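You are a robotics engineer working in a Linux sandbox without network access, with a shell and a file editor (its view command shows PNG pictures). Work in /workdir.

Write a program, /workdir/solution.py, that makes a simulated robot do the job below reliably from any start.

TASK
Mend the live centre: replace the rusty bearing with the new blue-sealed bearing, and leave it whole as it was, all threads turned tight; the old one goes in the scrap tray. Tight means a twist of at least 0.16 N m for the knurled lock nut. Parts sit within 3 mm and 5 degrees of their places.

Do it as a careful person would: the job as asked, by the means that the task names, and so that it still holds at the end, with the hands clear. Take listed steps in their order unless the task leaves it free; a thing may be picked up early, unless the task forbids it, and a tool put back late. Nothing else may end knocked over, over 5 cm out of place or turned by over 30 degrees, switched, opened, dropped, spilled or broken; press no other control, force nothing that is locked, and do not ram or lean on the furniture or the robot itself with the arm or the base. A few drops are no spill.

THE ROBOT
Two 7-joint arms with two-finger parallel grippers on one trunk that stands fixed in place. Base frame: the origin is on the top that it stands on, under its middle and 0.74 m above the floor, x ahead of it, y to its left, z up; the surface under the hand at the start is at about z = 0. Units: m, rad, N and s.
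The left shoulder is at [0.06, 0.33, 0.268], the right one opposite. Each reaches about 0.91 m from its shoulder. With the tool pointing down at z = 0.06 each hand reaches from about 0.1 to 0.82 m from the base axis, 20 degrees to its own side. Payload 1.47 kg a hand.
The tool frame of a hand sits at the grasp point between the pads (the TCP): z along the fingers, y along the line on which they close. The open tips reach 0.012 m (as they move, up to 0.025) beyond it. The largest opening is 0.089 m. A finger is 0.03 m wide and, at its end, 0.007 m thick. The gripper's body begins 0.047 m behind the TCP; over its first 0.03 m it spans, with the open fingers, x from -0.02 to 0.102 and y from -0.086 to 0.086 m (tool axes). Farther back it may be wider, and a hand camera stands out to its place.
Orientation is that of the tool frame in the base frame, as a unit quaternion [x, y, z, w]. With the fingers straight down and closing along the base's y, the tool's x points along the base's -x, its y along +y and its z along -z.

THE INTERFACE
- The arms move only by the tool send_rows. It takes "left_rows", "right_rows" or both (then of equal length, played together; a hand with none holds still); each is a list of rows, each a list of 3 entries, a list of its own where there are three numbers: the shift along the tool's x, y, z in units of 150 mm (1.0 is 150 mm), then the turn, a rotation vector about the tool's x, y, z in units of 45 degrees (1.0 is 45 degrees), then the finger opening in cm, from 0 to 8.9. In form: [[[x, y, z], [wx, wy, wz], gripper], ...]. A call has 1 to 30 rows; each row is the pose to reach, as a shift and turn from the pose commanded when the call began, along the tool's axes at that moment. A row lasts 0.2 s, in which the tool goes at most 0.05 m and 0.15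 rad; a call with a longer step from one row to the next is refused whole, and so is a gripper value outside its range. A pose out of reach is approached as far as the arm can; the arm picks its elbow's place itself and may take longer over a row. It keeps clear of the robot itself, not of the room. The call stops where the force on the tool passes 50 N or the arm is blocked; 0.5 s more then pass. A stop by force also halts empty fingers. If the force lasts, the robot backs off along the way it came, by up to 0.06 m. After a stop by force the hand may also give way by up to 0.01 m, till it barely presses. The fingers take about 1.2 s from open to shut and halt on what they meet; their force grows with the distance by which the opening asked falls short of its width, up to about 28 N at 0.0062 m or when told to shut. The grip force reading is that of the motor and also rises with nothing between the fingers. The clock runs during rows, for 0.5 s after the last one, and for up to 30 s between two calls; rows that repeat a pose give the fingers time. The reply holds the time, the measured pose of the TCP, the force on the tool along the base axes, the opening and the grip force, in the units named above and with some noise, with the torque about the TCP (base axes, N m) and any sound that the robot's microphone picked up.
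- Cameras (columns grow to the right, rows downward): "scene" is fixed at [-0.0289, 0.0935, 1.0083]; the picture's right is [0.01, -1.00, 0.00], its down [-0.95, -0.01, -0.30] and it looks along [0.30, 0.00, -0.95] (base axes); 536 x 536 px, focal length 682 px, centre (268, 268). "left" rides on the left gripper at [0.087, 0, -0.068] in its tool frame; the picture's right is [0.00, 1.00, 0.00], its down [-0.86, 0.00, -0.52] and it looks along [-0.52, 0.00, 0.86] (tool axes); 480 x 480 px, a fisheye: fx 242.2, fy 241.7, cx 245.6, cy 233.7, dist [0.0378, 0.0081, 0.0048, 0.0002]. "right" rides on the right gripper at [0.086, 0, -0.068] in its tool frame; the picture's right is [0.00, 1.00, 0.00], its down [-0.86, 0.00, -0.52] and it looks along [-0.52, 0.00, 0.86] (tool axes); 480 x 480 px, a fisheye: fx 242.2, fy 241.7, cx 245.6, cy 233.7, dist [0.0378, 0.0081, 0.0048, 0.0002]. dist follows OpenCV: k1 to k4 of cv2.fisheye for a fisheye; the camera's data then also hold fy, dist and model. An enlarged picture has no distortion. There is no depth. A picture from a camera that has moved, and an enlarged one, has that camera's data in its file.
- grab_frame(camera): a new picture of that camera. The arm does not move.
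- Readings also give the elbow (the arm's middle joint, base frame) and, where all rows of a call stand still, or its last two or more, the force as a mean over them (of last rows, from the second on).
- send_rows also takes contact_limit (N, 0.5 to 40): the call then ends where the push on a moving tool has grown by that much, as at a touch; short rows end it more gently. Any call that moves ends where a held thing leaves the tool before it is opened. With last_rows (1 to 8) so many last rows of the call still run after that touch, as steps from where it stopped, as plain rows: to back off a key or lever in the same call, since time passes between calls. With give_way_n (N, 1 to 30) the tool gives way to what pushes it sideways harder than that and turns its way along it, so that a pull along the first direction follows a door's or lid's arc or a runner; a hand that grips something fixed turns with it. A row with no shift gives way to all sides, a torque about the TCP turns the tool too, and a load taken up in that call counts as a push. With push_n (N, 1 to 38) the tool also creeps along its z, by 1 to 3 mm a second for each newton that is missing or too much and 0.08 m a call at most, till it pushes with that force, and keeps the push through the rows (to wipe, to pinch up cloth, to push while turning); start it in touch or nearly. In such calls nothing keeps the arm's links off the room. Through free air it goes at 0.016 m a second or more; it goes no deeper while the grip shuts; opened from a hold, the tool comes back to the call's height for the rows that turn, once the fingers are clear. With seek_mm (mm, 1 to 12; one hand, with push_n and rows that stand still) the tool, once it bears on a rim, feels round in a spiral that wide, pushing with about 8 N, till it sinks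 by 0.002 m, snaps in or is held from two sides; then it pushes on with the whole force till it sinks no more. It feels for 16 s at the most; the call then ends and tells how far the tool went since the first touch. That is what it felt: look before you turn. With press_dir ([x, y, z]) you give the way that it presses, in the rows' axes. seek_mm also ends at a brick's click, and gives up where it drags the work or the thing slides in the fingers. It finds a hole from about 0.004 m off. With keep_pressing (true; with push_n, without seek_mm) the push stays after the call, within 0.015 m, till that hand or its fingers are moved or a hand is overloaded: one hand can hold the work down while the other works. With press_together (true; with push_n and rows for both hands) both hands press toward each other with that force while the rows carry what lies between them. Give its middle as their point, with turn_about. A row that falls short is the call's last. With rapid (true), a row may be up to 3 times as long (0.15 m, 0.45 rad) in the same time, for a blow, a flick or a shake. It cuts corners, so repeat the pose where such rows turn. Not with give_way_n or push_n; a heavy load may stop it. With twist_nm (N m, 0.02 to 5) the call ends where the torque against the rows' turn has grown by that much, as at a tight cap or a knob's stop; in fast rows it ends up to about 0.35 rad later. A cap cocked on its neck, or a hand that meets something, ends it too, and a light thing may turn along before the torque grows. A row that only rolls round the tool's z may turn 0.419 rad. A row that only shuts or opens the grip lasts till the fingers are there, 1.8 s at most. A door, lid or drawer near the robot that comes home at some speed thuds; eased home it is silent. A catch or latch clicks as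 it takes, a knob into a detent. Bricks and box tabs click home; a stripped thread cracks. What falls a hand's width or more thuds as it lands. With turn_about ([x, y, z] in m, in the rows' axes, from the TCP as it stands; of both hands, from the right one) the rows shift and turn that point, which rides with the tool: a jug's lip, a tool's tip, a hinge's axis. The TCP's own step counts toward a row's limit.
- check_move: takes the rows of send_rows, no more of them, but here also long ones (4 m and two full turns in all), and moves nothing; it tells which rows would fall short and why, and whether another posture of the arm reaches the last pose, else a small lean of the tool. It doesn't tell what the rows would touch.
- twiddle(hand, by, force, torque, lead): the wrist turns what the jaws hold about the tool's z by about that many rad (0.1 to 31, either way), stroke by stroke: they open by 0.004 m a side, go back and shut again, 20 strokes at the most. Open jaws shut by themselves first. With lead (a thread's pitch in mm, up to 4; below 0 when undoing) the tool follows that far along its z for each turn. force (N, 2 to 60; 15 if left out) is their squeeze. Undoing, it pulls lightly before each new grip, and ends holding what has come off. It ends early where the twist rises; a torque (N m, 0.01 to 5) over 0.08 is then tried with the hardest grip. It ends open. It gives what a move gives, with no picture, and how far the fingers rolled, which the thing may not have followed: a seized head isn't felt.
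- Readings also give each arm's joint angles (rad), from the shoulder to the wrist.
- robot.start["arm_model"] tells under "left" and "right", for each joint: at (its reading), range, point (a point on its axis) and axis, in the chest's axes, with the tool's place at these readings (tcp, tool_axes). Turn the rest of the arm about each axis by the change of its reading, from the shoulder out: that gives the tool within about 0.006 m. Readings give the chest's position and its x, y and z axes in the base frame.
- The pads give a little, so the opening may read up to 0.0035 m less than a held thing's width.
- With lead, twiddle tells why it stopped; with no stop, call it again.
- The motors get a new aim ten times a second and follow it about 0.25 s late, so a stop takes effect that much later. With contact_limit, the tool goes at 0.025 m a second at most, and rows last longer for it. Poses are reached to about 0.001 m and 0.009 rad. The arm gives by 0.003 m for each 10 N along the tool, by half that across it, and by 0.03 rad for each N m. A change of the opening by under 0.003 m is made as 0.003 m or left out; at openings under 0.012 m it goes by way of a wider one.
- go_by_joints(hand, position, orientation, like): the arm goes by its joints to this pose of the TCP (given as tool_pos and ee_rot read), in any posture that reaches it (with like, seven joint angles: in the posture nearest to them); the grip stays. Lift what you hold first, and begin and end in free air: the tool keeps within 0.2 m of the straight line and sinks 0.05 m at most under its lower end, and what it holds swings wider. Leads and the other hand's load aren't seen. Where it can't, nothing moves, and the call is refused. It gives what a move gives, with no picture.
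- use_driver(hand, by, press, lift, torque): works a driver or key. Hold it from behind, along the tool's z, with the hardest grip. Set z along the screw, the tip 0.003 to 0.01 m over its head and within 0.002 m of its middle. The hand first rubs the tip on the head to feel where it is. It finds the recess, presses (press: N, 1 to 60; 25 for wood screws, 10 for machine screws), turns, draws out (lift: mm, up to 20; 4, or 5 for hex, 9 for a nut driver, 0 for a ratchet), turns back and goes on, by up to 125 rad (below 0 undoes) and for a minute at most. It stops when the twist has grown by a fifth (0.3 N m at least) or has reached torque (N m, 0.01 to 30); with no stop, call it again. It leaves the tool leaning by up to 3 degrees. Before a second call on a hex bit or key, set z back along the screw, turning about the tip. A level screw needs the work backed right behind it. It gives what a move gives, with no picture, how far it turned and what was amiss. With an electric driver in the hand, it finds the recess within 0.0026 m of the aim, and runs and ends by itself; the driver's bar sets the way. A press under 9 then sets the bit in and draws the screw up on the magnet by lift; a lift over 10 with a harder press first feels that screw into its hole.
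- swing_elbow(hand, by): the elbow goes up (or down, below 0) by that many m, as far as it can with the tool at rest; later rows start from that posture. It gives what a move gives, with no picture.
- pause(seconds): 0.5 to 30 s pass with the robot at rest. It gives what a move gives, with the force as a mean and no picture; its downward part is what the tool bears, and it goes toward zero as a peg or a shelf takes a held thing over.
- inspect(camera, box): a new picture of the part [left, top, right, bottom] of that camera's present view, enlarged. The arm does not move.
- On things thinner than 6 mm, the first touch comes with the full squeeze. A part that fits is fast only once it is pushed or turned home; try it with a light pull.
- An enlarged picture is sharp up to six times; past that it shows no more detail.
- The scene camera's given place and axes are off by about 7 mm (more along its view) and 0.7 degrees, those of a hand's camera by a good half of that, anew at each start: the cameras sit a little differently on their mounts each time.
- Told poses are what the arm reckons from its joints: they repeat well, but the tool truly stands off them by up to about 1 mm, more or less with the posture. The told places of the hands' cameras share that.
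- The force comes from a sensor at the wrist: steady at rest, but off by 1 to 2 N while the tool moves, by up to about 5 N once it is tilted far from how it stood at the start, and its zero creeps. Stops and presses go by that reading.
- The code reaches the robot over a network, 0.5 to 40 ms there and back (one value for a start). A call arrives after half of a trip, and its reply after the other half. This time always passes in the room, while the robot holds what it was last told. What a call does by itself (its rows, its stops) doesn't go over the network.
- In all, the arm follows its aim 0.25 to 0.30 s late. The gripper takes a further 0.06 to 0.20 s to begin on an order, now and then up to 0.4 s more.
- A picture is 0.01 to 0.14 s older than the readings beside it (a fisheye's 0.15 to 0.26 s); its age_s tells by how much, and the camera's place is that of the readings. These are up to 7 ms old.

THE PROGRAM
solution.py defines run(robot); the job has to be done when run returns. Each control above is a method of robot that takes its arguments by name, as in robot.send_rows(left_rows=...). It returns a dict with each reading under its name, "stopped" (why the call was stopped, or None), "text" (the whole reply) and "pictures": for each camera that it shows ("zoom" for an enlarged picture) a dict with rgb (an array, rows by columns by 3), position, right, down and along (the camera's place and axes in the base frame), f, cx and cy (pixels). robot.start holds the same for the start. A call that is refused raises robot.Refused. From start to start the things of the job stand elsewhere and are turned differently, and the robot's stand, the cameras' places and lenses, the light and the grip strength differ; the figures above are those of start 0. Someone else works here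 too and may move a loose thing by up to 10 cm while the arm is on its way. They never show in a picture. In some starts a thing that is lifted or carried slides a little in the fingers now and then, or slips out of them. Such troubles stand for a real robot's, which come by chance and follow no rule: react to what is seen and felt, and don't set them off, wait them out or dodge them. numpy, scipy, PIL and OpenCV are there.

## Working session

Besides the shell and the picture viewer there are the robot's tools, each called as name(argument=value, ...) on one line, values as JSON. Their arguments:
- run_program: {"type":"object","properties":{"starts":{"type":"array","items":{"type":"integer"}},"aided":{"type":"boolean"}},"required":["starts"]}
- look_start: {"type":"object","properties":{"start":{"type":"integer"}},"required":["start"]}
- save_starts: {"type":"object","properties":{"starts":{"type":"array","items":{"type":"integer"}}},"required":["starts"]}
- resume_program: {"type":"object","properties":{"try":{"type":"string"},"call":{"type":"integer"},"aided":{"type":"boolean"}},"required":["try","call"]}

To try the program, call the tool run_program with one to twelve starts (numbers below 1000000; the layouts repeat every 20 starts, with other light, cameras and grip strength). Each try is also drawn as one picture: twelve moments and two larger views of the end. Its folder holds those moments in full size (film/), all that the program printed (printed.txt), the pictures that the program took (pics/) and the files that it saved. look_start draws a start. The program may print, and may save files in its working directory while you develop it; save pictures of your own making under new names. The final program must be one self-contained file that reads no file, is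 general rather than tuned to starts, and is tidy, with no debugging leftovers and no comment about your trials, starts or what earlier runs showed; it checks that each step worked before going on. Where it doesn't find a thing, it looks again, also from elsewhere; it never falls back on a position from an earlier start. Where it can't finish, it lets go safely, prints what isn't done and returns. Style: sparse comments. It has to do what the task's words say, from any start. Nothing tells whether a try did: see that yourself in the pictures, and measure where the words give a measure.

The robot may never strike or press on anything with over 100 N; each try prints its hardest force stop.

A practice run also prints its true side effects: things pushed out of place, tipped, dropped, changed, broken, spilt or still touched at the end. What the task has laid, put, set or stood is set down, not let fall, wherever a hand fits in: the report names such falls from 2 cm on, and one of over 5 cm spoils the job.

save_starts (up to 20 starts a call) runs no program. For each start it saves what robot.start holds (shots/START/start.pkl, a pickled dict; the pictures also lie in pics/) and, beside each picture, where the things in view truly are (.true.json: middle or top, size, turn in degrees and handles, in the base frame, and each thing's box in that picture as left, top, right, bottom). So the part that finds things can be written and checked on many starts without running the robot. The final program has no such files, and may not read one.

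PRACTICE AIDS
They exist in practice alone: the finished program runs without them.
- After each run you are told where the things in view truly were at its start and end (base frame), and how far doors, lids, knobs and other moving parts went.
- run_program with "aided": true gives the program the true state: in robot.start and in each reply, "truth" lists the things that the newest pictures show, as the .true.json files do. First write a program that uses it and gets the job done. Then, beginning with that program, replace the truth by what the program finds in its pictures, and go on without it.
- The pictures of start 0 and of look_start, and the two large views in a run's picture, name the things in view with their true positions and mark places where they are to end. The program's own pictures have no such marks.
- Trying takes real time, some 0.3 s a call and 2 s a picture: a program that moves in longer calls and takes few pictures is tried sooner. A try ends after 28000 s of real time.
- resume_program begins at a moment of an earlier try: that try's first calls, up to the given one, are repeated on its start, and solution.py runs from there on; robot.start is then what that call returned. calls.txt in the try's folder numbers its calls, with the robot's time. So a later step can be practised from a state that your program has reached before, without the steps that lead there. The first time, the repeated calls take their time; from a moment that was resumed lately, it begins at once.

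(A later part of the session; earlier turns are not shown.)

```bash
cd /workdir; sed -n 565,608p runs/035_start164/log.txt | cut -c1-220; sed -n 640,720p runs/035_start164/log.txt | cut -c1-220; grep -n "hover left" runs/035_start164/log.txt | head -2;  grep SQUEEZE runs/035*/log.txt | cut -c1-170 | sort -k3 -n -r | awk '$3>15' | head -40
```

```text
      #560 883.1 send4 p=[0.2233, 0.1502, 0.155] yaw=30 tilt=0.2 F=[0.1, 0.4, 0.5] Tz=-0.020 w=0.0599  
      #561 884.4 send4 p=[0.1895, 0.2, 0.1395] yaw=3 tilt=0.3 F=[0.4, 0.3, 0.4] Tz=-0.030 w=0.0599  
      #562 889.4 go_b p=[0.2593, -0.1409, 0.1701] yaw=180 tilt=0.3 F=[0.3, 0.3, 0.6] Tz=-0.030 w=0.0599  
      REFUSED go_by_joints it found no way there; nothing moved
      #563 890.7 send4 p=[0.2692, -0.0891, 0.1883] yaw=150 tilt=0.1 F=[0.3, 0.4, 0.2] Tz=-0.030 w=0.0599  
      #564 892.0 send4 p=[0.2715, -0.0317, 0.1993] yaw=120 tilt=0.4 F=[0.2, 0.1, 0.4] Tz=-0.020 w=0.0599  
      #565 893.4 send4 p=[0.2657, 0.0285, 0.2039] yaw=90 tilt=0.2 F=[-0.1, 0.1, 0.3] Tz=-0.030 w=0.0599  
      #566 894.7 send4 p=[0.2495, 0.0895, 0.1997] yaw=60 tilt=0.4 F=[0.3, 0.2, 0.3] Tz=-0.020 w=0.0599  
      #567 896.1 send4 p=[0.2236, 0.1498, 0.1886] yaw=30 tilt=0.1 F=[0.2, 0.2, 0.2] Tz=-0.020 w=0.0599  
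      #568 897.4 send4 p=[0.1906, 0.1979, 0.172] yaw=4 tilt=0.4 F=[-0.1, 0.5, 0.3] Tz=-0.020 w=0.0599  
      REFUSED go_by_joints it found no way there; nothing moved
      #569 898.2 send1 p=[0.1895, 0.1976, 0.166] yaw=4 tilt=0.3 F=[0.1, 0.3, 0.5] Tz=-0.020 w=0.0599  
      #570 898.9 send1 p=[0.1894, 0.1977, 0.1664] yaw=4 tilt=0.3 F=[0.1, 0.3, 0.4] Tz=-0.020 w=0.0599  
      #571 899.6 send1 p=[0.1894, 0.1977, 0.1663] yaw=4 tilt=0.3 F=[0.0, 0.3, 0.3] Tz=-0.030 w=0.0599  
      #572 900.4 send1 p=[0.1894, 0.1977, 0.1663] yaw=4 tilt=0.3 F=[0.1, 0.2, 0.3] Tz=-0.030 w=0.0599  
      REFUSED go_by_joints it found no way there; nothing moved
      #573 901.3 send1 p=[0.1882, 0.1986, 0.1587] yaw=7 tilt=0.6 F=[0.1, 0.2, 0.5] Tz=-0.020 w=0.0599  
      #574 902.0 send1 p=[0.1864, 0.1996, 0.152] yaw=10 tilt=0.9 F=[-0.1, 0.2, 0.1] Tz=-0.030 w=0.0599  
      #575 902.8 send1 p=[0.1861, 0.2006, 0.149] yaw=12 tilt=0.9 F=[0.2, -0.1, 0.1] Tz=-0.030 w=0.0599  
      #576 903.5 send1 p=[0.1862, 0.2004, 0.1492] yaw=12 tilt=0.9 F=[0.2, 0.2, 0.4] Tz=-0.030 w=0.0599  
      #577 904.2 send1 p=[0.1862, 0.2004, 0.1492] yaw=12 tilt=0.9 F=[0.2, 0.2, 0.3] Tz=-0.030 w=0.0599  
      #578 905.0 send2 p=[0.1862, 0.2004, 0.1492] yaw=12 tilt=0.9 F=[0.1, 0.2, 0.3] Tz=-0.030 w=0.0599  
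      REFUSED go_by_joints it found no way there; nothing moved
      #579 905.8 send1 p=[0.1862, 0.2004, 0.1492] yaw=12 tilt=0.9 F=[0.2, 0.2, 0.3] Tz=-0.030 w=0.0599  
      #580 906.6 send2 p=[0.1862, 0.2004, 0.1492] yaw=12 tilt=0.9 F=[0.1, 0.1, 0.3] Tz=-0.030 w=0.0599  
      REFUSED go_by_joints it found no way there; nothing moved
      #581 907.4 send1 p=[0.1862, 0.1994, 0.1439] yaw=10 tilt=1.1 F=[0.3, -0.4, 0.5] Tz=-0.020 w=0.0599  
      #582 908.1 send1 p=[0.1864, 0.2001, 0.1392] yaw=8 tilt=1.2 F=[0.3, 0.3, 0.3] Tz=-0.030 w=0.0599  
      #583 908.9 send1 p=[0.1871, 0.2002, 0.138] yaw=6 tilt=1.3 F=[0.5, 0.2, 0.4] Tz=-0.030 w=0.0599  
      #584 909.6 send1 p=[0.1869, 0.2002, 0.1376] yaw=6 tilt=1.3 F=[0.3, 0.1, 0.3] Tz=-0.030 w=0.0599  
      #585 910.4 send1 p=[0.1869, 0.2002, 0.1377] yaw=6 tilt=1.3 F=[0.3, 0.1, 0.2] Tz=-0.030 w=0.0599  
      #586 911.1 send1 p=[0.1869, 0.2002, 0.1377] yaw=6 tilt=1.3 F=[0.3, 0.2, 0.3] Tz=-0.030 w=0.0599  
      REFUSED go_by_joints it found no way there; nothing moved
      #587 911.9 send1 p=[0.1873, 0.1995, 0.1387] yaw=7 tilt=1.6 F=[0.1, 0.4, 0.3] Tz=-0.030 w=0.0599  
      #588 912.6 send1 p=[0.187, 0.1983, 0.1423] yaw=8 tilt=1.5 F=[0.2, 0.2, 0.2] Tz=-0.030 w=0.0599  
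      #589 913.4 send1 p=[0.1874, 0.1981, 0.1464] yaw=9 tilt=1.8 F=[0.1, 0.5, 0.1] Tz=-0.030 w=0.0599  
      #590 914.1 send1 p=[0.1878, 0.1989, 0.1531] yaw=10 tilt=1.6 F=[0.1, 0.1, 0.1] Tz=-0.030 w=0.0599  
      #591 914.8 send1 p=[0.1874, 0.1989, 0.1605] yaw=11 tilt=1.3 F=[0.1, 0.3, 0.5] Tz=-0.030 w=0.0599  
      #592 915.6 send1 p=[0.1862, 0.2003, 0.1659] yaw=11 tilt=1.1 F=[0.3, 0.4, 0.4] Tz=-0.030 w=0.0599  
      REFUSED go_by_joints it found no way there; nothing moved
      #593 916.3 send1 p=[0.1871, 0.1995, 0.1593] yaw=10 tilt=1.4 F=[0.2, 0.2, 0.3] Tz=-0.020 w=0.0599  
      #594 917.1 send1 p=[0.1874, 0.2, 0.1591] yaw=9 tilt=1.4 F=[0.1, 0.2, 0.6] Tz=-0.030 w=0.0599  
      #595 917.8 send1 p=[0.1875, 0.1999, 0.1592] yaw=9 tilt=1.3 F=[0.2, 0.3, 0.5] Tz=-0.030 w=0.0599  
      #596 918.6 send1 p=[0.1875, 0.1999, 0.1592] yaw=9 tilt=1.3 F=[0.2, 0.3, 0.6] Tz=-0.030 w=0.0599  
Trying again: the hand cannot get there.
>> recover blue bearing t=936 #619
      #620 937.8 send1 p=[0.1873, 0.1999, 0.1603] yaw=15 tilt=1.4 F=[0.1, 0.3, 0.2] Tz=-0.030 w=0.0241  
      #621 939.3 go_b p=[0.2604, 0.1597, 0.1503] yaw=-23 tilt=0.2 F=[0.4, 0.2, 0.2] Tz=-0.030 w=0.0241  
   hover right [0.2601 0.1596 0.1495] strain 0.00 q [ 1.152  0.274  0.033  1.925 -0.01   0.939  1.585]
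      #623 945.4 send28 p=[0.2602, 0.1592, 0.0666] yaw=-22 tilt=0.1 F=[0.2, 0.2, 0.4] Tz=-0.040 w=0.0241 {'contact_limit': 5} 
      #624 947.2 send6 p=[0.26, 0.1597, 0.1491] yaw=-22 tilt=0.2 F=[0.3, 0.1, 0.1] Tz=-0.030 w=0.0241  
   felt blue bearing False -6.4 mm over its seat
>> hunt blue bearing t=947 #624
      #625 948.9 go_b p=[0.2353, 0.1189, 0.3001] yaw=-60 tilt=0.3 F=[0.3, 0.3, 0.3] Tz=-0.030 w=0.0241  
      #628 951.2 go_b p=[0.2859, 0.2057, 0.2999] yaw=-0 tilt=0.4 F=[0.2, 0.2, 0.5] Tz=-0.030 w=0.0241  
   SQUEEZE 23.8 cost 25.4 [0.2856 0.2054 0.3   ] [0.1356 0.1188 0.3   ] None
      #631 952.5 go_b p=[0.2859, 0.2055, 0.3297] yaw=-0 tilt=0.1 F=[0.3, 0.5, 0.5] Tz=-0.030 w=0.0241  
      #632 957.7 go_b p=[0.1354, 0.1186, 0.3296] yaw=-120 tilt=0.2 F=[0.4, 0.3, 0.4] Tz=-0.030 w=0.0241  
      #633 958.6 go_b p=[0.1363, 0.1189, 0.3001] yaw=-120 tilt=0.2 F=[0.1, 0.2, 0.2] Tz=-0.030 w=0.0241  
   search blue bearing 3 views 0.55 1.0s [('0.96', ([0.1876, 0.2074, 0.006 ]), ([0., 0., 1.])), ('0.38', ([0.2956, 0.1114, 0.035 ]), ([-0.38,  0.92,  0.  ])), ('0.34', ([0.2936, 0.2074, 0.035 ]), ([0.71, 0.71, 0.  ])), (
   search blue bearing 3 views 0.18 0.5s [('1.00', ([0.1856, 0.2054, 0.006 ]), ([0., 0., 1.])), ('0.36', ([0.2936, 0.1094, 0.035 ]), ([-0.38,  0.92,  0.  ])), ('0.34', ([0.2416, 0.1054, 0.035 ]), ([0.38, 0.92, 0.  ])), (
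      #636 961.5 go_b p=[0.1487, 0.1416, 0.2199] yaw=-120 tilt=0.1 F=[-0.1, 0.1, 0.2] Tz=-0.030 w=0.0241  
   SQUEEZE 33.4 cost 35.7 [0.149  0.1421 0.22  ] [0.2588 0.2054 0.22  ] None
      #639 963.0 go_b p=[0.1494, 0.1422, 0.3297] yaw=-120 tilt=0.3 F=[0.2, 0.2, 0.2] Tz=-0.020 w=0.0241  
      REFUSED go_by_joints it found no way there; nothing moved
      #640 964.5 send5 p=[0.1676, 0.155, 0.3319] yaw=-160 tilt=0.7 F=[0.1, -0.1, 0.3] Tz=-0.030 w=0.0241  
      #641 966.1 send5 p=[0.1854, 0.167, 0.3339] yaw=160 tilt=1.0 F=[0.2, 0.5, 0.4] Tz=-0.030 w=0.0241  
      #642 966.8 send5 p=[0.1864, 0.1675, 0.3341] yaw=158 tilt=0.9 F=[0.3, 0.2, 0.4] Tz=-0.030 w=0.0241  
      #643 969.1 go_b p=[0.1487, 0.1419, 0.4206] yaw=-120 tilt=0.3 F=[0.0, 0.3, 0.2] Tz=-0.030 w=0.0241  
      #644 974.3 go_b p=[0.2591, 0.2055, 0.4196] yaw=0 tilt=0.2 F=[0.1, 0.3, 0.2] Tz=-0.030 w=0.0241  
      #645 976.0 go_b p=[0.2581, 0.2054, 0.2198] yaw=-0 tilt=0.2 F=[0.1, 0.3, 0.4] Tz=-0.030 w=0.0241  
      #648 978.3 go_b p=[0.2219, 0.1423, 0.2204] yaw=-60 tilt=0.3 F=[0.3, 0.2, 0.4] Tz=-0.030 w=0.0241  
   search blue bearing 3 views 0.021840329667841555 0.2s [('1.00', ([0.1863, 0.2061, 0.006 ]), ([0., 0., 1.])), ('0.24', ([0.2073, 0.1836, 0.006 ]), ([0., 0., 1.]))]
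      #651 980.5 go_b p=[0.1824, 0.0528, 0.3304] yaw=-91 tilt=0.2 F=[0.4, 0.3, 0.1] Tz=-0.020 w=0.0241  
      #654 983.0 go_b p=[0.3178, 0.1268, 0.3299] yaw=-32 tilt=0.1 F=[0.1, 0.2, 0.6] Tz=-0.030 w=0.0241  
   SQUEEZE 33.6 cost 35.8 [0.317  0.1264 0.33  ] [0.0518 0.1327 0.33  ] None
      #657 984.6 go_b p=[0.3169, 0.1265, 0.4197] yaw=-32 tilt=0.1 F=[0.5, 0.3, 0.5] Tz=-0.020 w=0.0241  
      #658 989.5 go_b p=[0.0519, 0.1325, 0.4198] yaw=-151 tilt=0.2 F=[0.5, 0.1, 0.4] Tz=-0.030 w=0.0241  
      #659 990.6 go_b p=[0.052, 0.132, 0.3295] yaw=-151 tilt=0.2 F=[0.1, 0.0, -0.3] Tz=-0.020 w=0.0241  
   search blue bearing 6 views 0.021840329667841555 0.5s [('1.00', ([0.1864, 0.2056, 0.006 ]), ([0., 0., 1.])), ('0.24', ([0.2079, 0.1843, 0.021 ]), ([0.92, 0.38, 0.  ]))]
   examine blue bearing True [0.1856 0.2054 0.006 ] est [0.1864 0.2056 0.    ] true [0.187, 0.207, 0.006] tilt 0 z [0.0, 0.012] @798 err [-0.6 -1.4  0. ] [0. 0. 1.]
The hunt ends: blue bearing at [0.186 0.206 0.006] tilt 0 true ([0.187, 0.207, 0.006], 0)
>> fit_on blue bearing t=991 #661
>> pick_up blue bearing t=991 #661
      #662 992.7 send1 p=[0.052, 0.1322, 0.3299] yaw=-151 tilt=0.1 F=[0.0, 0.3, 0.1] Tz=-0.020 w=0.0599  
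      #663 994.6 go_b p=[0.052, 0.1325, 0.4202] yaw=-151 tilt=0.2 F=[0.2, 0.2, 0.4] Tz=-0.020 w=0.0599  
      #664 996.5 go_b p=[0.2072, 0.1565, 0.42] yaw=112 tilt=31.6 F=[-0.6, -0.4, 0.7] Tz=-0.090 w=0.0599  
      #665 998.0 go_b p=[0.208, 0.1557, 0.1414] yaw=112 tilt=31.6 F=[-0.5, -0.4, 0.7] Tz=-0.090 w=0.0599  
   hover right [0.2069 0.1562 0.1415] strain 0.00 q [ 1.147  0.075  0.059  2.346  0.908  0.469 -1.531]
   score blue bearing ['1.00', '0.29', '0.25']
   score blue bearing ['1.00', '0.25', '0.25']
   share 0.55
   confirm blue bearing True est [0.1851 0.2064 0.    ] true [0.187, 0.207, 0.006] tilt 0 z [0.0, 0.012] @798 err [-1.9 -0.6  0. ]
      REFUSED go_by_joints it found no way there; nothing moved
      #669 1000.0 send3 p=[0.193, 0.1723, 0.1433] yaw=92 tilt=28.6 F=[-0.7, -0.4, 0.5] Tz=-0.090 w=0.0599  
      #670 1001.1 send3 p=[0.1825, 0.1849, 0.1431] yaw=75 tilt=24.5 F=[-0.5, -0.3, 0.6] Tz=-0.070 w=0.0599  
      #671 1002.3 send3 p=[0.176, 0.1927, 0.1413] yaw=58 tilt=19.6 F=[-0.1, -0.3, 0.5] Tz=-0.050 w=0.0599  
      #672 1003.4 send3 p=[0.1756, 0.1985, 0.1392] yaw=41 tilt=13.7 F=[-0.1, 0.0, 0.5] Tz=-0.030 w=0.0599  
      #673 1004.5 send3 p=[0.1809, 0.2023, 0.1382] yaw=21 tilt=7.4 F=[0.0, -0.1, 0.4] Tz=-0.040 w=0.0599  
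      #674 1005.7 send3 p=[0.1884, 0.2059, 0.1368] yaw=5 tilt=1.7 F=[0.0, 0.5, 0.1] Tz=-0.030 w=0.0599  
      #675 1009.3 go_b p=[0.2063, 0.1559, 0.1698] yaw=112 tilt=31.5 F=[-0.9, -0.5, 0.7] Tz=-0.110 w=0.0599  
      REFUSED go_by_joints it found no way there; nothing moved
      #676 1010.4 send3 p=[0.1916, 0.1721, 0.1718] yaw=93 tilt=28.0 F=[-0.4, -0.3, 0.9] Tz=-0.060 w=0.0599  
      #677 1011.6 send3 p=[0.1818, 0.1844, 0.1714] yaw=75 tilt=23.6 F=[-0.3, -0.2, 0.6] Tz=-0.050 w=0.0599  
      #678 1012.7 send3 p=[0.1779, 0.1904, 0.1713] yaw=63 tilt=20.1 F=[-0.3, -0.1, 0.7] Tz=-0.050 w=0.0599  
      #679 1013.5 send4 p=[0.1778, 0.1903, 0.1713] yaw=63 tilt=20.1 F=[-0.3, 0.0, 0.8] Tz=-0.040 w=0.0599  
      REFUSED go_by_joints it found no way there; nothing moved
      #680 1014.4 send1 p=[0.1778, 0.1903, 0.1713] yaw=63 tilt=20.1 F=[-0.3, 0.0, 0.7] Tz=-0.040 w=0.0599  
      #681 1015.1 send2 p=[0.1778, 0.1903, 0.1713] yaw=63 tilt=20.1 F=[-0.4, -0.1, 0.7] Tz=-0.050 w=0.0599  
      REFUSED go_by_joints it found no way there; nothing moved
      #682 1015.9 send1 p=[0.1777, 0.1902, 0.1712] yaw=62 tilt=20.0 F=[-0.1, -0.1, 0.6] Tz=-0.040 w=0.0599  
      #683 1016.7 send2 p=[0.1778, 0.1902, 0.1712] yaw=62 tilt=20.0 F=[-0.2, -0.1, 0.6] Tz=-0.040 w=0.0599  
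      #684 1017.4 send2 p=[0.1778, 0.1902, 0.1712] yaw=62 tilt=20.0 F=[-0.2, -0.1, 0.6] Tz=-0.040 w=0.0599  
      REFUSED go_by_joints it found no way there; nothing moved
      #685 1018.2 send2 p=[0.1778, 0.1902, 0.1712] yaw=62 tilt=20.0 F=[-0.2, -0.1, 0.7] Tz=-0.040 w=0.0599  
      REFUSED go_by_joints it found no way there; nothing moved
      #686 1019.0 send2 p=[0.1778, 0.1902, 0.1712] yaw=62 tilt=20.0 F=[-0.3, 0.0, 0.6] Tz=-0.040 w=0.0599  
      #687 1022.6 go_b p=[0.19, 0.194, 0.1397] yaw=-67 tilt=11.6 F=[-0.1, -0.1, 0.3] Tz=-0.030 w=0.0599  
   hover right [0.1901 0.1943 0.1398] strain 0.00 q [1.292 0.234 0.    2.065 0.197 0.693 2.321]
      #689 1023.5 send2 p=[0.1861, 0.2057, 0.0819] yaw=-68 tilt=11.6 F=[-0.1, 0.0, 0.5] Tz=-0.030 w=0.0599  
      #690 1027.8 send19 p=[0.1825, 0.2141, 0.0371] yaw=-68 tilt=11.6 F=[0.5, 0.4, 1.9] Tz=-0.010 w=0.0605 {'contact_limit': 5} stopped in row 19 (right hand): the force on the tool change
Trying again: the fingers met something on the way to the blue bearing.
>> recover blue bearing t=1028 #690
      #691 1029.9 send8 p=[0.191, 0.1924, 0.1494] yaw=-68 tilt=11.5 F=[-0.2, 0.0, 0.5] Tz=-0.040 w=0.0599  
      #692 1031.5 send1 p=[0.1909, 0.1924, 0.1492] yaw=-68 tilt=11.5 F=[0.0, -0.2, 0.3] Tz=-0.030 w=0.0241  
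5:   hover left [0.3555 0.5996 0.48  ] strain 0.00 q [-0.667 -0.138 -0.066  1.454 -0.005  1.824  0.443]
runs/035_start164/log.txt:   SQUEEZE 509.9 cost 660.5 [0.2603 0.2663 0.33  ] [-0.0085  0.1194  0.33  ] None
runs/035_start164/log.txt:   SQUEEZE 105.2 cost 114.9 [0.0149 0.093  0.33  ] [0.2316 0.2114 0.33  ] None
runs/035_start164/log.txt:   SQUEEZE 87.4 cost 99.1 [0.0538 0.1155 0.3   ] [0.2038 0.2021 0.3   ] None
runs/035_start152/log.txt:   SQUEEZE 70.6 cost 96.5 [0.1108 0.0546 0.33  ] [-0.1568  0.2176  0.33  ] None
runs/035_start164/log.txt:   SQUEEZE 66.2 cost 71.2 [0.0885 0.129  0.22  ] [0.1982 0.1924 0.22  ] None
runs/035_start164/log.txt:   SQUEEZE 46.1 cost 54.0 [0.0309 0.0951 0.22  ] [0.1472 0.1622 0.22  ] None
runs/035_start153/log.txt:   SQUEEZE 38.9 cost 43.3 [ 0.0875 -0.1077  0.22  ] [ 0.1973 -0.171   0.22  ] None
runs/035_start145/log.txt:   SQUEEZE 34.2 cost 44.8 [0.1714 0.1576 0.3   ] [0.3214 0.2442 0.3   ] None
runs/035_start164/log.txt:   SQUEEZE 33.6 cost 35.8 [0.317  0.1264 0.33  ] [0.0518 0.1327 0.33  ] None
runs/035_start164/log.txt:   SQUEEZE 33.4 cost 35.7 [0.149  0.1421 0.22  ] [0.2588 0.2054 0.22  ] None
runs/035_start152/log.txt:   SQUEEZE 28.2 cost 31.1 [0.157  0.1081 0.3   ] [-0.043   0.1081  0.3   ] None
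runs/035_start164/log.txt:   SQUEEZE 28.0 cost 30.1 [0.1672 0.1535 0.22  ] [0.102  0.1158 0.22  ] None
runs/035_start145/log.txt:   SQUEEZE 25.2 cost 27.5 [0.2647 0.2498 0.22  ] [0.2212 0.1745 0.22  ] None
runs/035_start234/log.txt:   SQUEEZE 25.0 cost 29.8 [0.0738 0.1029 0.33  ] [ 0.3354 -0.0564  0.33  ] None
runs/035_start164/log.txt:   SQUEEZE 24.8 cost 26.5 [0.2851 0.2064 0.3   ] [0.1351 0.1198 0.3   ] None
runs/035_start164/log.txt:   SQUEEZE 23.8 cost 25.4 [0.2856 0.2054 0.3   ] [0.1356 0.1188 0.3   ] None
runs/035_start234/log.txt:   SQUEEZE 19.4 cost 22.9 [0.0696 0.097  0.33  ] [ 0.3312 -0.0624  0.33  ] None
runs/035_start234/log.txt:   SQUEEZE 18.4 cost 21.8 [0.0666 0.0979 0.33  ] [ 0.3281 -0.0615  0.33  ] None
runs/035_start234/log.txt:   SQUEEZE 17.9 cost 21.2 [0.0653 0.0977 0.33  ] [ 0.3269 -0.0617  0.33  ] None
runs/035_start234/log.txt:   SQUEEZE 17.9 cost 21.1 [0.0678 0.0957 0.33  ] [ 0.3294 -0.0637  0.33  ] None
runs/035_start234/log.txt:   SQUEEZE 17.5 cost 20.7 [0.0682 0.0961 0.33  ] [ 0.3297 -0.0632  0.33  ] None
runs/035_start234/log.txt:   SQUEEZE 17.5 cost 20.7 [0.0673 0.0953 0.33  ] [ 0.3289 -0.0641  0.33  ] None
runs/035_start234/log.txt:   SQUEEZE 17.3 cost 20.5 [0.0646 0.0981 0.33  ] [ 0.3262 -0.0613  0.33  ] None
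runs/035_start164/log.txt:   SQUEEZE 17.3 cost 19.5 [0.0758 0.0947 0.22  ] [0.141  0.1323 0.22  ] None
runs/035_start234/log.txt:   SQUEEZE 17.1 cost 20.2 [0.0644 0.0975 0.33  ] [ 0.326  -0.0619  0.33  ] None
runs/035_start214/log.txt:   SQUEEZE 16.8 cost 26.3 [0.0263 0.1153 0.2972] [0.0867 0.0337 0.1373] None
runs/035_start234/log.txt:   SQUEEZE 16.7 cost 19.7 [0.065  0.0957 0.33  ] [ 0.3266 -0.0637  0.33  ] None
runs/035_start234/log.txt:   SQUEEZE 16.7 cost 19.7 [0.0643 0.0975 0.33  ] [ 0.3259 -0.0619  0.33  ] None
runs/035_start164/log.txt:   SQUEEZE 16.0 cost 18.0 [0.136  0.1294 0.22  ] [0.0708 0.0918 0.22  ] None
```

```bash
cd /workdir && wc -l dev/p?.py && cat dev/p3.py
```

```text
  162 dev/p1.py
  251 dev/p2.py
  322 dev/p3.py
  594 dev/p4.py
 1329 total


# ---------------------------------------------------------------- the arms

UPPER, FORE, WRIST = np.array([[0.0525, 0, 0.293], [-0.0775, 0, 0.3425], [-0.076, 0, 0.2468]])
TIP = 0.025
WIDEST = 0.089


def way_back(rots):
    """Where the hand backs off to for each metre of height: straight up, or slanting if it is pitched."""
    return UP - rots[..., 2] * FLAT


class Trouble(Exception):
    """The job cannot go on."""


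class Mishap(Exception):
    """A step went wrong and may be tried again."""


class Bump(Exception):
    """The hand was stopped on a way that seemed free."""


class Link:
    """Passes calls on to the robot, keeps its newest readings and ends a job that runs on and on."""

    def __init__(self, robot):
        self.robot, self.readings, self.calls_left = robot, dict(robot.start), 1500

    def __call__(self, control, **arguments):
        self.calls_left -= 1
        if self.calls_left == 0:
            raise Trouble('too many attempts')
        reply = getattr(self.robot, control)(**arguments)
        self.readings.update(reply)
        return reply


class Arm:
    def __init__(self, link, name):
        self.link, self.name = link, name
        self.sign = -1 if name == 'left' else 1
        model = link.readings['arm_model'][name]
        self.shoulder = np.add(link.readings['chest position'], model['point'][0])
        self.limits = np.array(model['range']).T
        self.pos, self.rot = self.pose()
        self.opening = min(float(self.read('grip_width')), WIDEST)
        self.mount = np.zeros(6)
        self.held = self.grip = None

    def read(self, name):
        return np.array(self.link.readings[f'{self.name}_{name}'])

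    def pose(self):
        return self.read('tool_pos'), Rotation.from_quat(self.read('ee_rot')).as_matrix()

    def posture(self, pos, rot):
        """The joint angles that reach the poses with the elbow upright, or NaN."""
        upper, fore = np.linalg.norm(UPPER), np.linalg.norm(FORE)
        crank, kink = np.arctan2(UPPER[0], UPPER[2]), np.arctan2(FORE[0], FORE[2])
        along = rot[..., 2]
        ahead = unit(np.cross(np.cross(UP, pos - self.shoulder), along))
        for _ in range(8):
            wrist = pos - WRIST[2] * along - WRIST[0] * ahead - self.shoulder
            cosine = (dot(wrist, wrist) - upper ** 2 - fore ** 2) / (2 * upper * fore)
            bend = np.arccos(np.clip(cosine, -1, 1))
            heading = np.arctan2(wrist[..., 1], wrist[..., 0])
            lean = np.arccos(unit(wrist)[..., 2]) - crank - np.arctan2(fore * np.sin(bend), upper + fore * cosine)
            forearm = rz(heading) @ ry(lean + bend + crank - kink)
            side = unit(np.cross(forearm[..., 2], along))
            before, ahead = ahead, np.cross(side, along)
        x, y, z = np.moveaxis((along[..., None, :] @ forearm)[..., 0, :], -1, 0)
        roll = np.arctan2(-dot(side, rot[..., 0]), -dot(ahead, rot[..., 0]))
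        joints = np.stack([self.sign * heading, lean, 0 * lean, bend + crank - kink, self.sign * np.arctan2(y, x),
                           np.arccos(np.clip(z, -1, 1)), self.sign * roll], -1)
        return np.where(((cosine < 0.97) & (dot(before, ahead) > 0.999))[..., None], joints, np.nan)

    def effort(self, joints):
        slack = np.minimum(joints - self.limits[0], self.limits[1] - joints)
        cost = (np.maximum(1.5 - 10 * slack, 0) ** 2).sum(-1) + 200 * (slack.min(-1) < 0.02)
        return np.nan_to_num(cost, nan=np.inf)

    def chain(self, joints):
        """The places of elbow, wrist and tool, and the tool's axes."""
        q = np.moveaxis(np.nan_to_num(joints), -1, 0)
        upper = rz(self.sign * q[0]) @ ry(q[1]) @ rz(self.sign * q[2])
        fore = upper @ ry(q[3])
        last = fore @ rz(self.sign * q[4]) @ ry(q[5])
        elbow = self.shoulder + upper @ UPPER
        wrist = elbow + fore @ FORE
        return elbow, wrist, wrist + last @ WRIST, last @ rz(self.sign * q[6] + np.pi)

    def spheres(self, joints, opening):
        """Middles and radii of balls that cover the hand's load, the fingertips, the rest of the hand and the arm."""
        elbow, wrist, pos, rot = self.chain(joints)
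        half = opening / 2
        load = (*self.grip[0] + 0.7 * self.held.radius * self.grip[1], self.held.radius) if self.held else (0, 0, 0, 0)
        hand = [load, *[(x, s * (half + 0.004), 0.017, 0.007) for x in (-0.009, 0.009) for s in (-1, 1)],
                *[(0, s * y, z, r) for s in (-1, 1) for y, z, r in
                  ((half + 0.008, -0.008, 0.016), (half + 0.02, -0.045, 0.022), (0.035, -0.08, 0.034))],
                (0.055, 0, -0.09, 0.022), (0.1, 0, -0.083, 0.028), (-0.04, 0, -0.092, 0.024),
                (0, 0, -0.14, 0.042), (0, 0, -0.2, 0.045), (0, 0, -0.26, 0.045)]
        hand = np.array(hand)
        middles = pos[..., None, :] + hand[:, :3] @ np.swapaxes(rot, -1, -2)
        links = np.stack([wrist + share * (elbow - wrist) for share in (0, 0.33, 0.67, 1)], -2)
        return np.concatenate([middles, links], -2), np.concatenate([hand[:, 3], [0.06, 0.06, 0.07, 0.08]])

    def gap(self, points):
        elbow, wrist, pos, _ = self.chain(self.read('joint angles'))
        joints = [0.9 * self.shoulder + 0.1 * elbow, elbow, wrist, pos]
        return np.min([distance(points, rod(*ends, 0.0)) for ends in zip(joints, joints[1:])], 0) - 0.125

    def rows(self, poses):
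        return [[(self.rot.T @ (pos - self.pos) / 0.15).tolist(),
                 (Rotation.from_matrix(self.rot.T @ rot).as_rotvec() / (np.pi / 4)).tolist(), float(100 * opening)]
                for pos, rot, opening in poses]

    def is_at(self, pos, rot, slack=1):
        at, axes = self.pose()
        return max(np.linalg.norm(at - pos) / 0.005, Rotation.from_matrix(rot.T @ axes).magnitude() / 0.04) < slack

    def excess(self, part, axis):
        """How much wider the fingers stand than a part is whose axis lies so in the hand."""
        return self.read('grip_width') - (part.height if abs(axis[1]) > 0.7 else 2 * part.radius)

    def check_hold(self):
        if self.held and not self.opening and self.excess(self.held, self.grip[1]) < -0.005:
            part, self.held = self.held, None
            part.base = self.pos
            raise Mishap(f'the {part.name} has slipped out')

    def follow(self, poses, **options):
        """Plays poses (place, axes, opening) and keeps track of the commanded one. Returns whether all were reached."""
        reply = self.link('send_rows', **{f'{self.name}_rows': self.rows(poses)}, **options)
        pos, rot, self.opening = poses[-1]
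        arrived = not reply['stopped'] and self.is_at(pos, rot)
        at, axes = self.pose()
        if arrived and 'push_n' not in options:
            self.pos, self.rot = pos, rot
        elif 'measured' in (reply['stopped'] or '') or np.linalg.norm((at - pos)[:2]) > 0.0015:
            self.pos, self.rot = at, axes
        else:
            self.pos = pos + UP * (at - pos)
            self.rot = rz(Rotation.from_matrix(axes @ rot.T).as_rotvec()[2]) @ rot
        self.check_hold()
        return arrived

    def line(self, pos, rot=None, step=0.03, **options):
        rot = self.rot if rot is None else rot
        way = Rotation.from_matrix(rot @ self.rot.T).as_rotvec()
        count = int(max(np.linalg.norm(pos - self.pos) / step, np.linalg.norm(way) / 0.14)) + 1
        poses = [(self.pos + share * (pos - self.pos), turn(share * way) @ self.rot, self.opening)
                 for share in np.arange(1, count + 1) / count]
        return all(self.follow(poses[k:k + 30], **options) for k in range(0, count, 30))

    def still(self, count=2, opening=None, **options):
        return self.follow([(self.pos, self.rot, self.opening if opening is None else opening)] * count, **options)

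    def can_play(self, poses):
        reply = self.link('check_move', **{f'{self.name}_rows': self.rows(poses)})
        return 'every row is in reach' in reply['text']

    def got_near(self, pos, rot):
        if 'force' in (self.link.readings['stopped'] or ''):
            raise Bump
        return self.is_at(pos, rot, 4)

    def swing(self, pos, rot):
        """Goes by the joints, or else by rows along the way that they would take. Returns whether it got near."""
        joints = self.posture(pos, rot)
        try:
            self.link('go_by_joints', hand=self.name, position=pos.tolist(),
                      orientation=Rotation.from_matrix(rot).as_quat().tolist(), like=joints.tolist())
        except self.link.robot.Refused:
            places, rots = self.chain(np.linspace(self.read('joint angles'), joints, 7)[1:-1])[2:]
            return all(self.line(*stop) or self.got_near(*stop) for stop in [*zip(places, rots), (pos, rot)])
        self.pos, self.rot = (pos, rot) if self.is_at(pos, rot) else self.pose()
        self.check_hold()
        return self.got_near(pos, rot)

    def look(self):
        time.sleep(0.25)
        return View(self.link('grab_frame', camera=self.name)['pictures'][self.name], self.pose(), self.mount)

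    def zoom(self, view, middle, radius):
        """An enlarged picture of a ball that lies in the present view."""
        half = np.clip(view.picture['f'] * radius / np.linalg.norm(middle - view.eye), 30, 170)
        size = view.picture['rgb'].shape[0]
        column, row = np.clip(view.project(middle), half, size - half - 1)
        box = [int(edge) for edge in (column - half, row - half, column + half, row + half)]
        picture = self.link('inspect', camera=self.name, box=box)['pictures']['zoom']
        return View(picture, view.tool, self.mount, view.bench)


# ---------------------------------------------------------------- the room

class Room:
    """The space over the bench. A cell is free if the bench was seen through it, or if nothing could hold it up."""
    CELL, TALLEST = 0.01, 0.28

    def __init__(self, middle, arms):
        across = np.arange(-0.6, 0.6, self.CELL)
        self.cells = lattice(middle[0] + across, middle[1] + across, np.arange(0.005, self.TALLEST + 0.02, self.CELL))
        self.free = self.cells[..., 2] > self.TALLEST
        for foot in (np.zeros(3), *[arm.shoulder for arm in arms]):
            self.free |= np.linalg.norm((self.cells - foot)[..., :2], axis=-1) < 0.16
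        self.field = None
        self.floor = lattice(middle[0] + 2 * across, middle[1] + 2 * across, [0.0])[:, :, 0]
        self.bench = np.zeros(self.floor.shape[:2], np.uint8)
        self.walls = []
        self.visited = np.array([[arm.shoulder, *arm.chain(arm.read('joint angles'))[:3]] for arm in arms])
        self.solids = [rod([0, 0, 0], [0, 0, 0.04], 0.05), rod([0, 0, 0.04], [-0.2, 0, 0.8], 0.022),
                       (np.array([-0.022, 0, 0.09]), np.eye(3), np.array([0.098, 0.025, 0.015]), 0.0)]
        for arm in arms:
            self.solids += [rod(arm.shoulder * [1, 1, 0], arm.shoulder, 0.05),
                            rod(arm.shoulder - 0.07 * UP, arm.shoulder + 0.05 * UP, 0.07)]

    def add_view(self, view):
        self.bench |= view.shows('bench', self.floor) > 0.5
        if view.picture.get('model') == 'fisheye':
            hidden = self.cells[~self.free]
            self.free[~self.free] = (view.shows('open', hidden) > 0.5) & ~view.behind_hand(hidden)
            self.field = None

    def account_for(self, solid):
        self.free |= distance(self.cells[:, :, :1], solid) < 0.02
        self.field = None

    def raise_walls(self, plate):
        """Where the bench is last seen on either side, a wall may stand; so may one well behind the plate."""
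        seen = self.floor[cv2.morphologyEx(self.bench, cv2.MORPH_OPEN, np.ones((3, 3), np.uint8)) > 0]
        side, back = plate.frame[:, 0], plate.frame[:, 1] * np.sign(plate.frame[:, 1] @ (plate.base + [0.2, 0, 0]))
        walls = [(way, (seen @ way).max(initial=-9) - 0.05) for way in (side, -side)]
        walls.append((back, plate.base @ back + 0.45))
        self.walls = [(way, max(offset, (self.visited @ way).max() + 0.1)) for way, offset in walls]

    def gap(self, points):
        if self.field is None:
            free = self.free | (distance_transform_edt(np.logical_or.accumulate(self.free, axis=2)) > 6)
            self.field = self.CELL * (distance_transform_edt(free) - distance_transform_edt(~free) - 0.5)
        index = (points - self.cells[0, 0, 0]) / self.CELL
        gap = map_coordinates(self.field, np.moveaxis(index, -1, 0), order=1, mode='nearest')
        gap = gap + np.maximum(points[..., 2] - self.cells[0, 0, -1, 2], 0)
        return np.min([gap - 0.012, *[distance(points, solid) for solid in self.solids],
                       *[offset - points @ way for way, offset in self.walls]], 0)


class Pilot:
    """Moves an arm clear of the room, of the other arm and of the things on the bench."""

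    def __init__(self, arm, other, room, things):
        self.arm, self.other, self.room, self.things = arm, other, room, things
        self.bumps = 0

    def strain(self, joints, opening, spare=()):
        """A cost that is 0 with room to spare and 1 where a centimetre of margin is missing."""
        middles, radii = self.arm.spheres(joints, opening)
        things = [thing for thing in self.things if thing.base is not None and thing not in (self.arm.held, *spare)]
        gap = clearance([self.room, self.other, *things], middles)
        gap[..., 5:] = np.minimum(gap[..., 5:], middles[..., 5:, 2])
        return self.arm.effort(joints) + (np.maximum(1.2 + 100 * (radii - gap), 0) ** 2).sum(-1)

    def cost(self, places, rots, opening, spare=()):
        return self.strain(self.arm.posture(places, rots), opening, spare)

    def approach_cost(self, places, rots, lift, opening, spare=()):
        costs = [self.cost(places + share * lift * way_back(rots), rots, opening, spare) for share in (0, 0.3, 0.6, 1)]
        return costs[0] + np.max(costs[1:], 0)

    def turning_cost(self, places, rots, angle, opening, spare=()):
        joints = self.arm.posture(places, rz(np.linspace(0, angle, 7))[:, None] @ rots)
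        return self.strain(joints, opening, spare).max(0) + 1000 * (np.ptp(joints[..., 6], axis=0) > np.pi)

    def routes(self, pos, rot):
        """Ways to a pose as (cost, strain beyond that at its ends, stops). Low ones come first, unless there was a bump."""
        arm, routes = self.arm, []
        for height in (0, 0.17, 0.2, 0.25, 0.33, 0.42):
            stops = [(np.append(at[:2], height), axes) for at, axes in ((arm.pos, arm.rot), (pos, rot))
                     if at[2] < height - 0.01] + [(pos, rot)]
            joints = [arm.read('joint angles'), *[arm.posture(*stop) for stop in stops]]
            path = np.concatenate([np.linspace(*leg, 30) for leg in zip(joints, joints[1:])])
            strain = self.strain(path, arm.opening)
            climb = max(height, arm.pos[2], pos[2]) * (1 + 7 * bool(arm.held) - 20 * self.bumps)
            routes.append((strain.max() + strain.mean() + climb + 0.01 * len(stops),
                           strain.max() - strain[[0, -1]].max(), stops))
        return sorted(routes, key=lambda route: route[0])[:3]

    def travel(self, pos, rot):
        arm = self.arm
        if arm.is_at(pos, rot):
            return arm.line(pos, rot)
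        routes = self.routes(pos, rot)
        try:
            return any(all(arm.swing(*stop) for stop in stops) and arm.is_at(pos, rot)
                       for cost, squeeze, stops in routes if cost < routes[0][0] + 3 and squeeze < 100)
        except Bump:
            self.bumps = 1
            return False

    def hover(self, places, rots, lift, opening, extra=0.0, spare=()):
        """Goes to where the hand can come straight down to the best of the given poses. Returns its index."""
        arm = self.arm
        behind = places + lift * way_back(rots)
        joints = np.nan_to_num(arm.posture(behind, rots))
        cost = self.approach_cost(places, rots, lift, opening, spare) + extra
        cost += 0.1 * abs(joints - arm.read('joint angles')).max(-1)
        routed, tries = set(), 8
        while tries and cost.min() < 100:
            best = np.argmin(cost)
            alike = np.exp(-abs(joints - joints[best]).max(-1) / 0.5)
            if best not in routed and len(routed) < 25:
                routed.add(best)
                cost += np.fmin(self.routes(behind[best], rots[best])[0][1], 100) * alike
            elif self.travel(behind[best], rots[best]) and arm.can_play([(places[best], rots[best], arm.opening)]):
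                return best
            else:
                cost += 4 * alike
                cost[best], tries = np.inf, tries - 1
        raise Mishap('the hand cannot get there')
```

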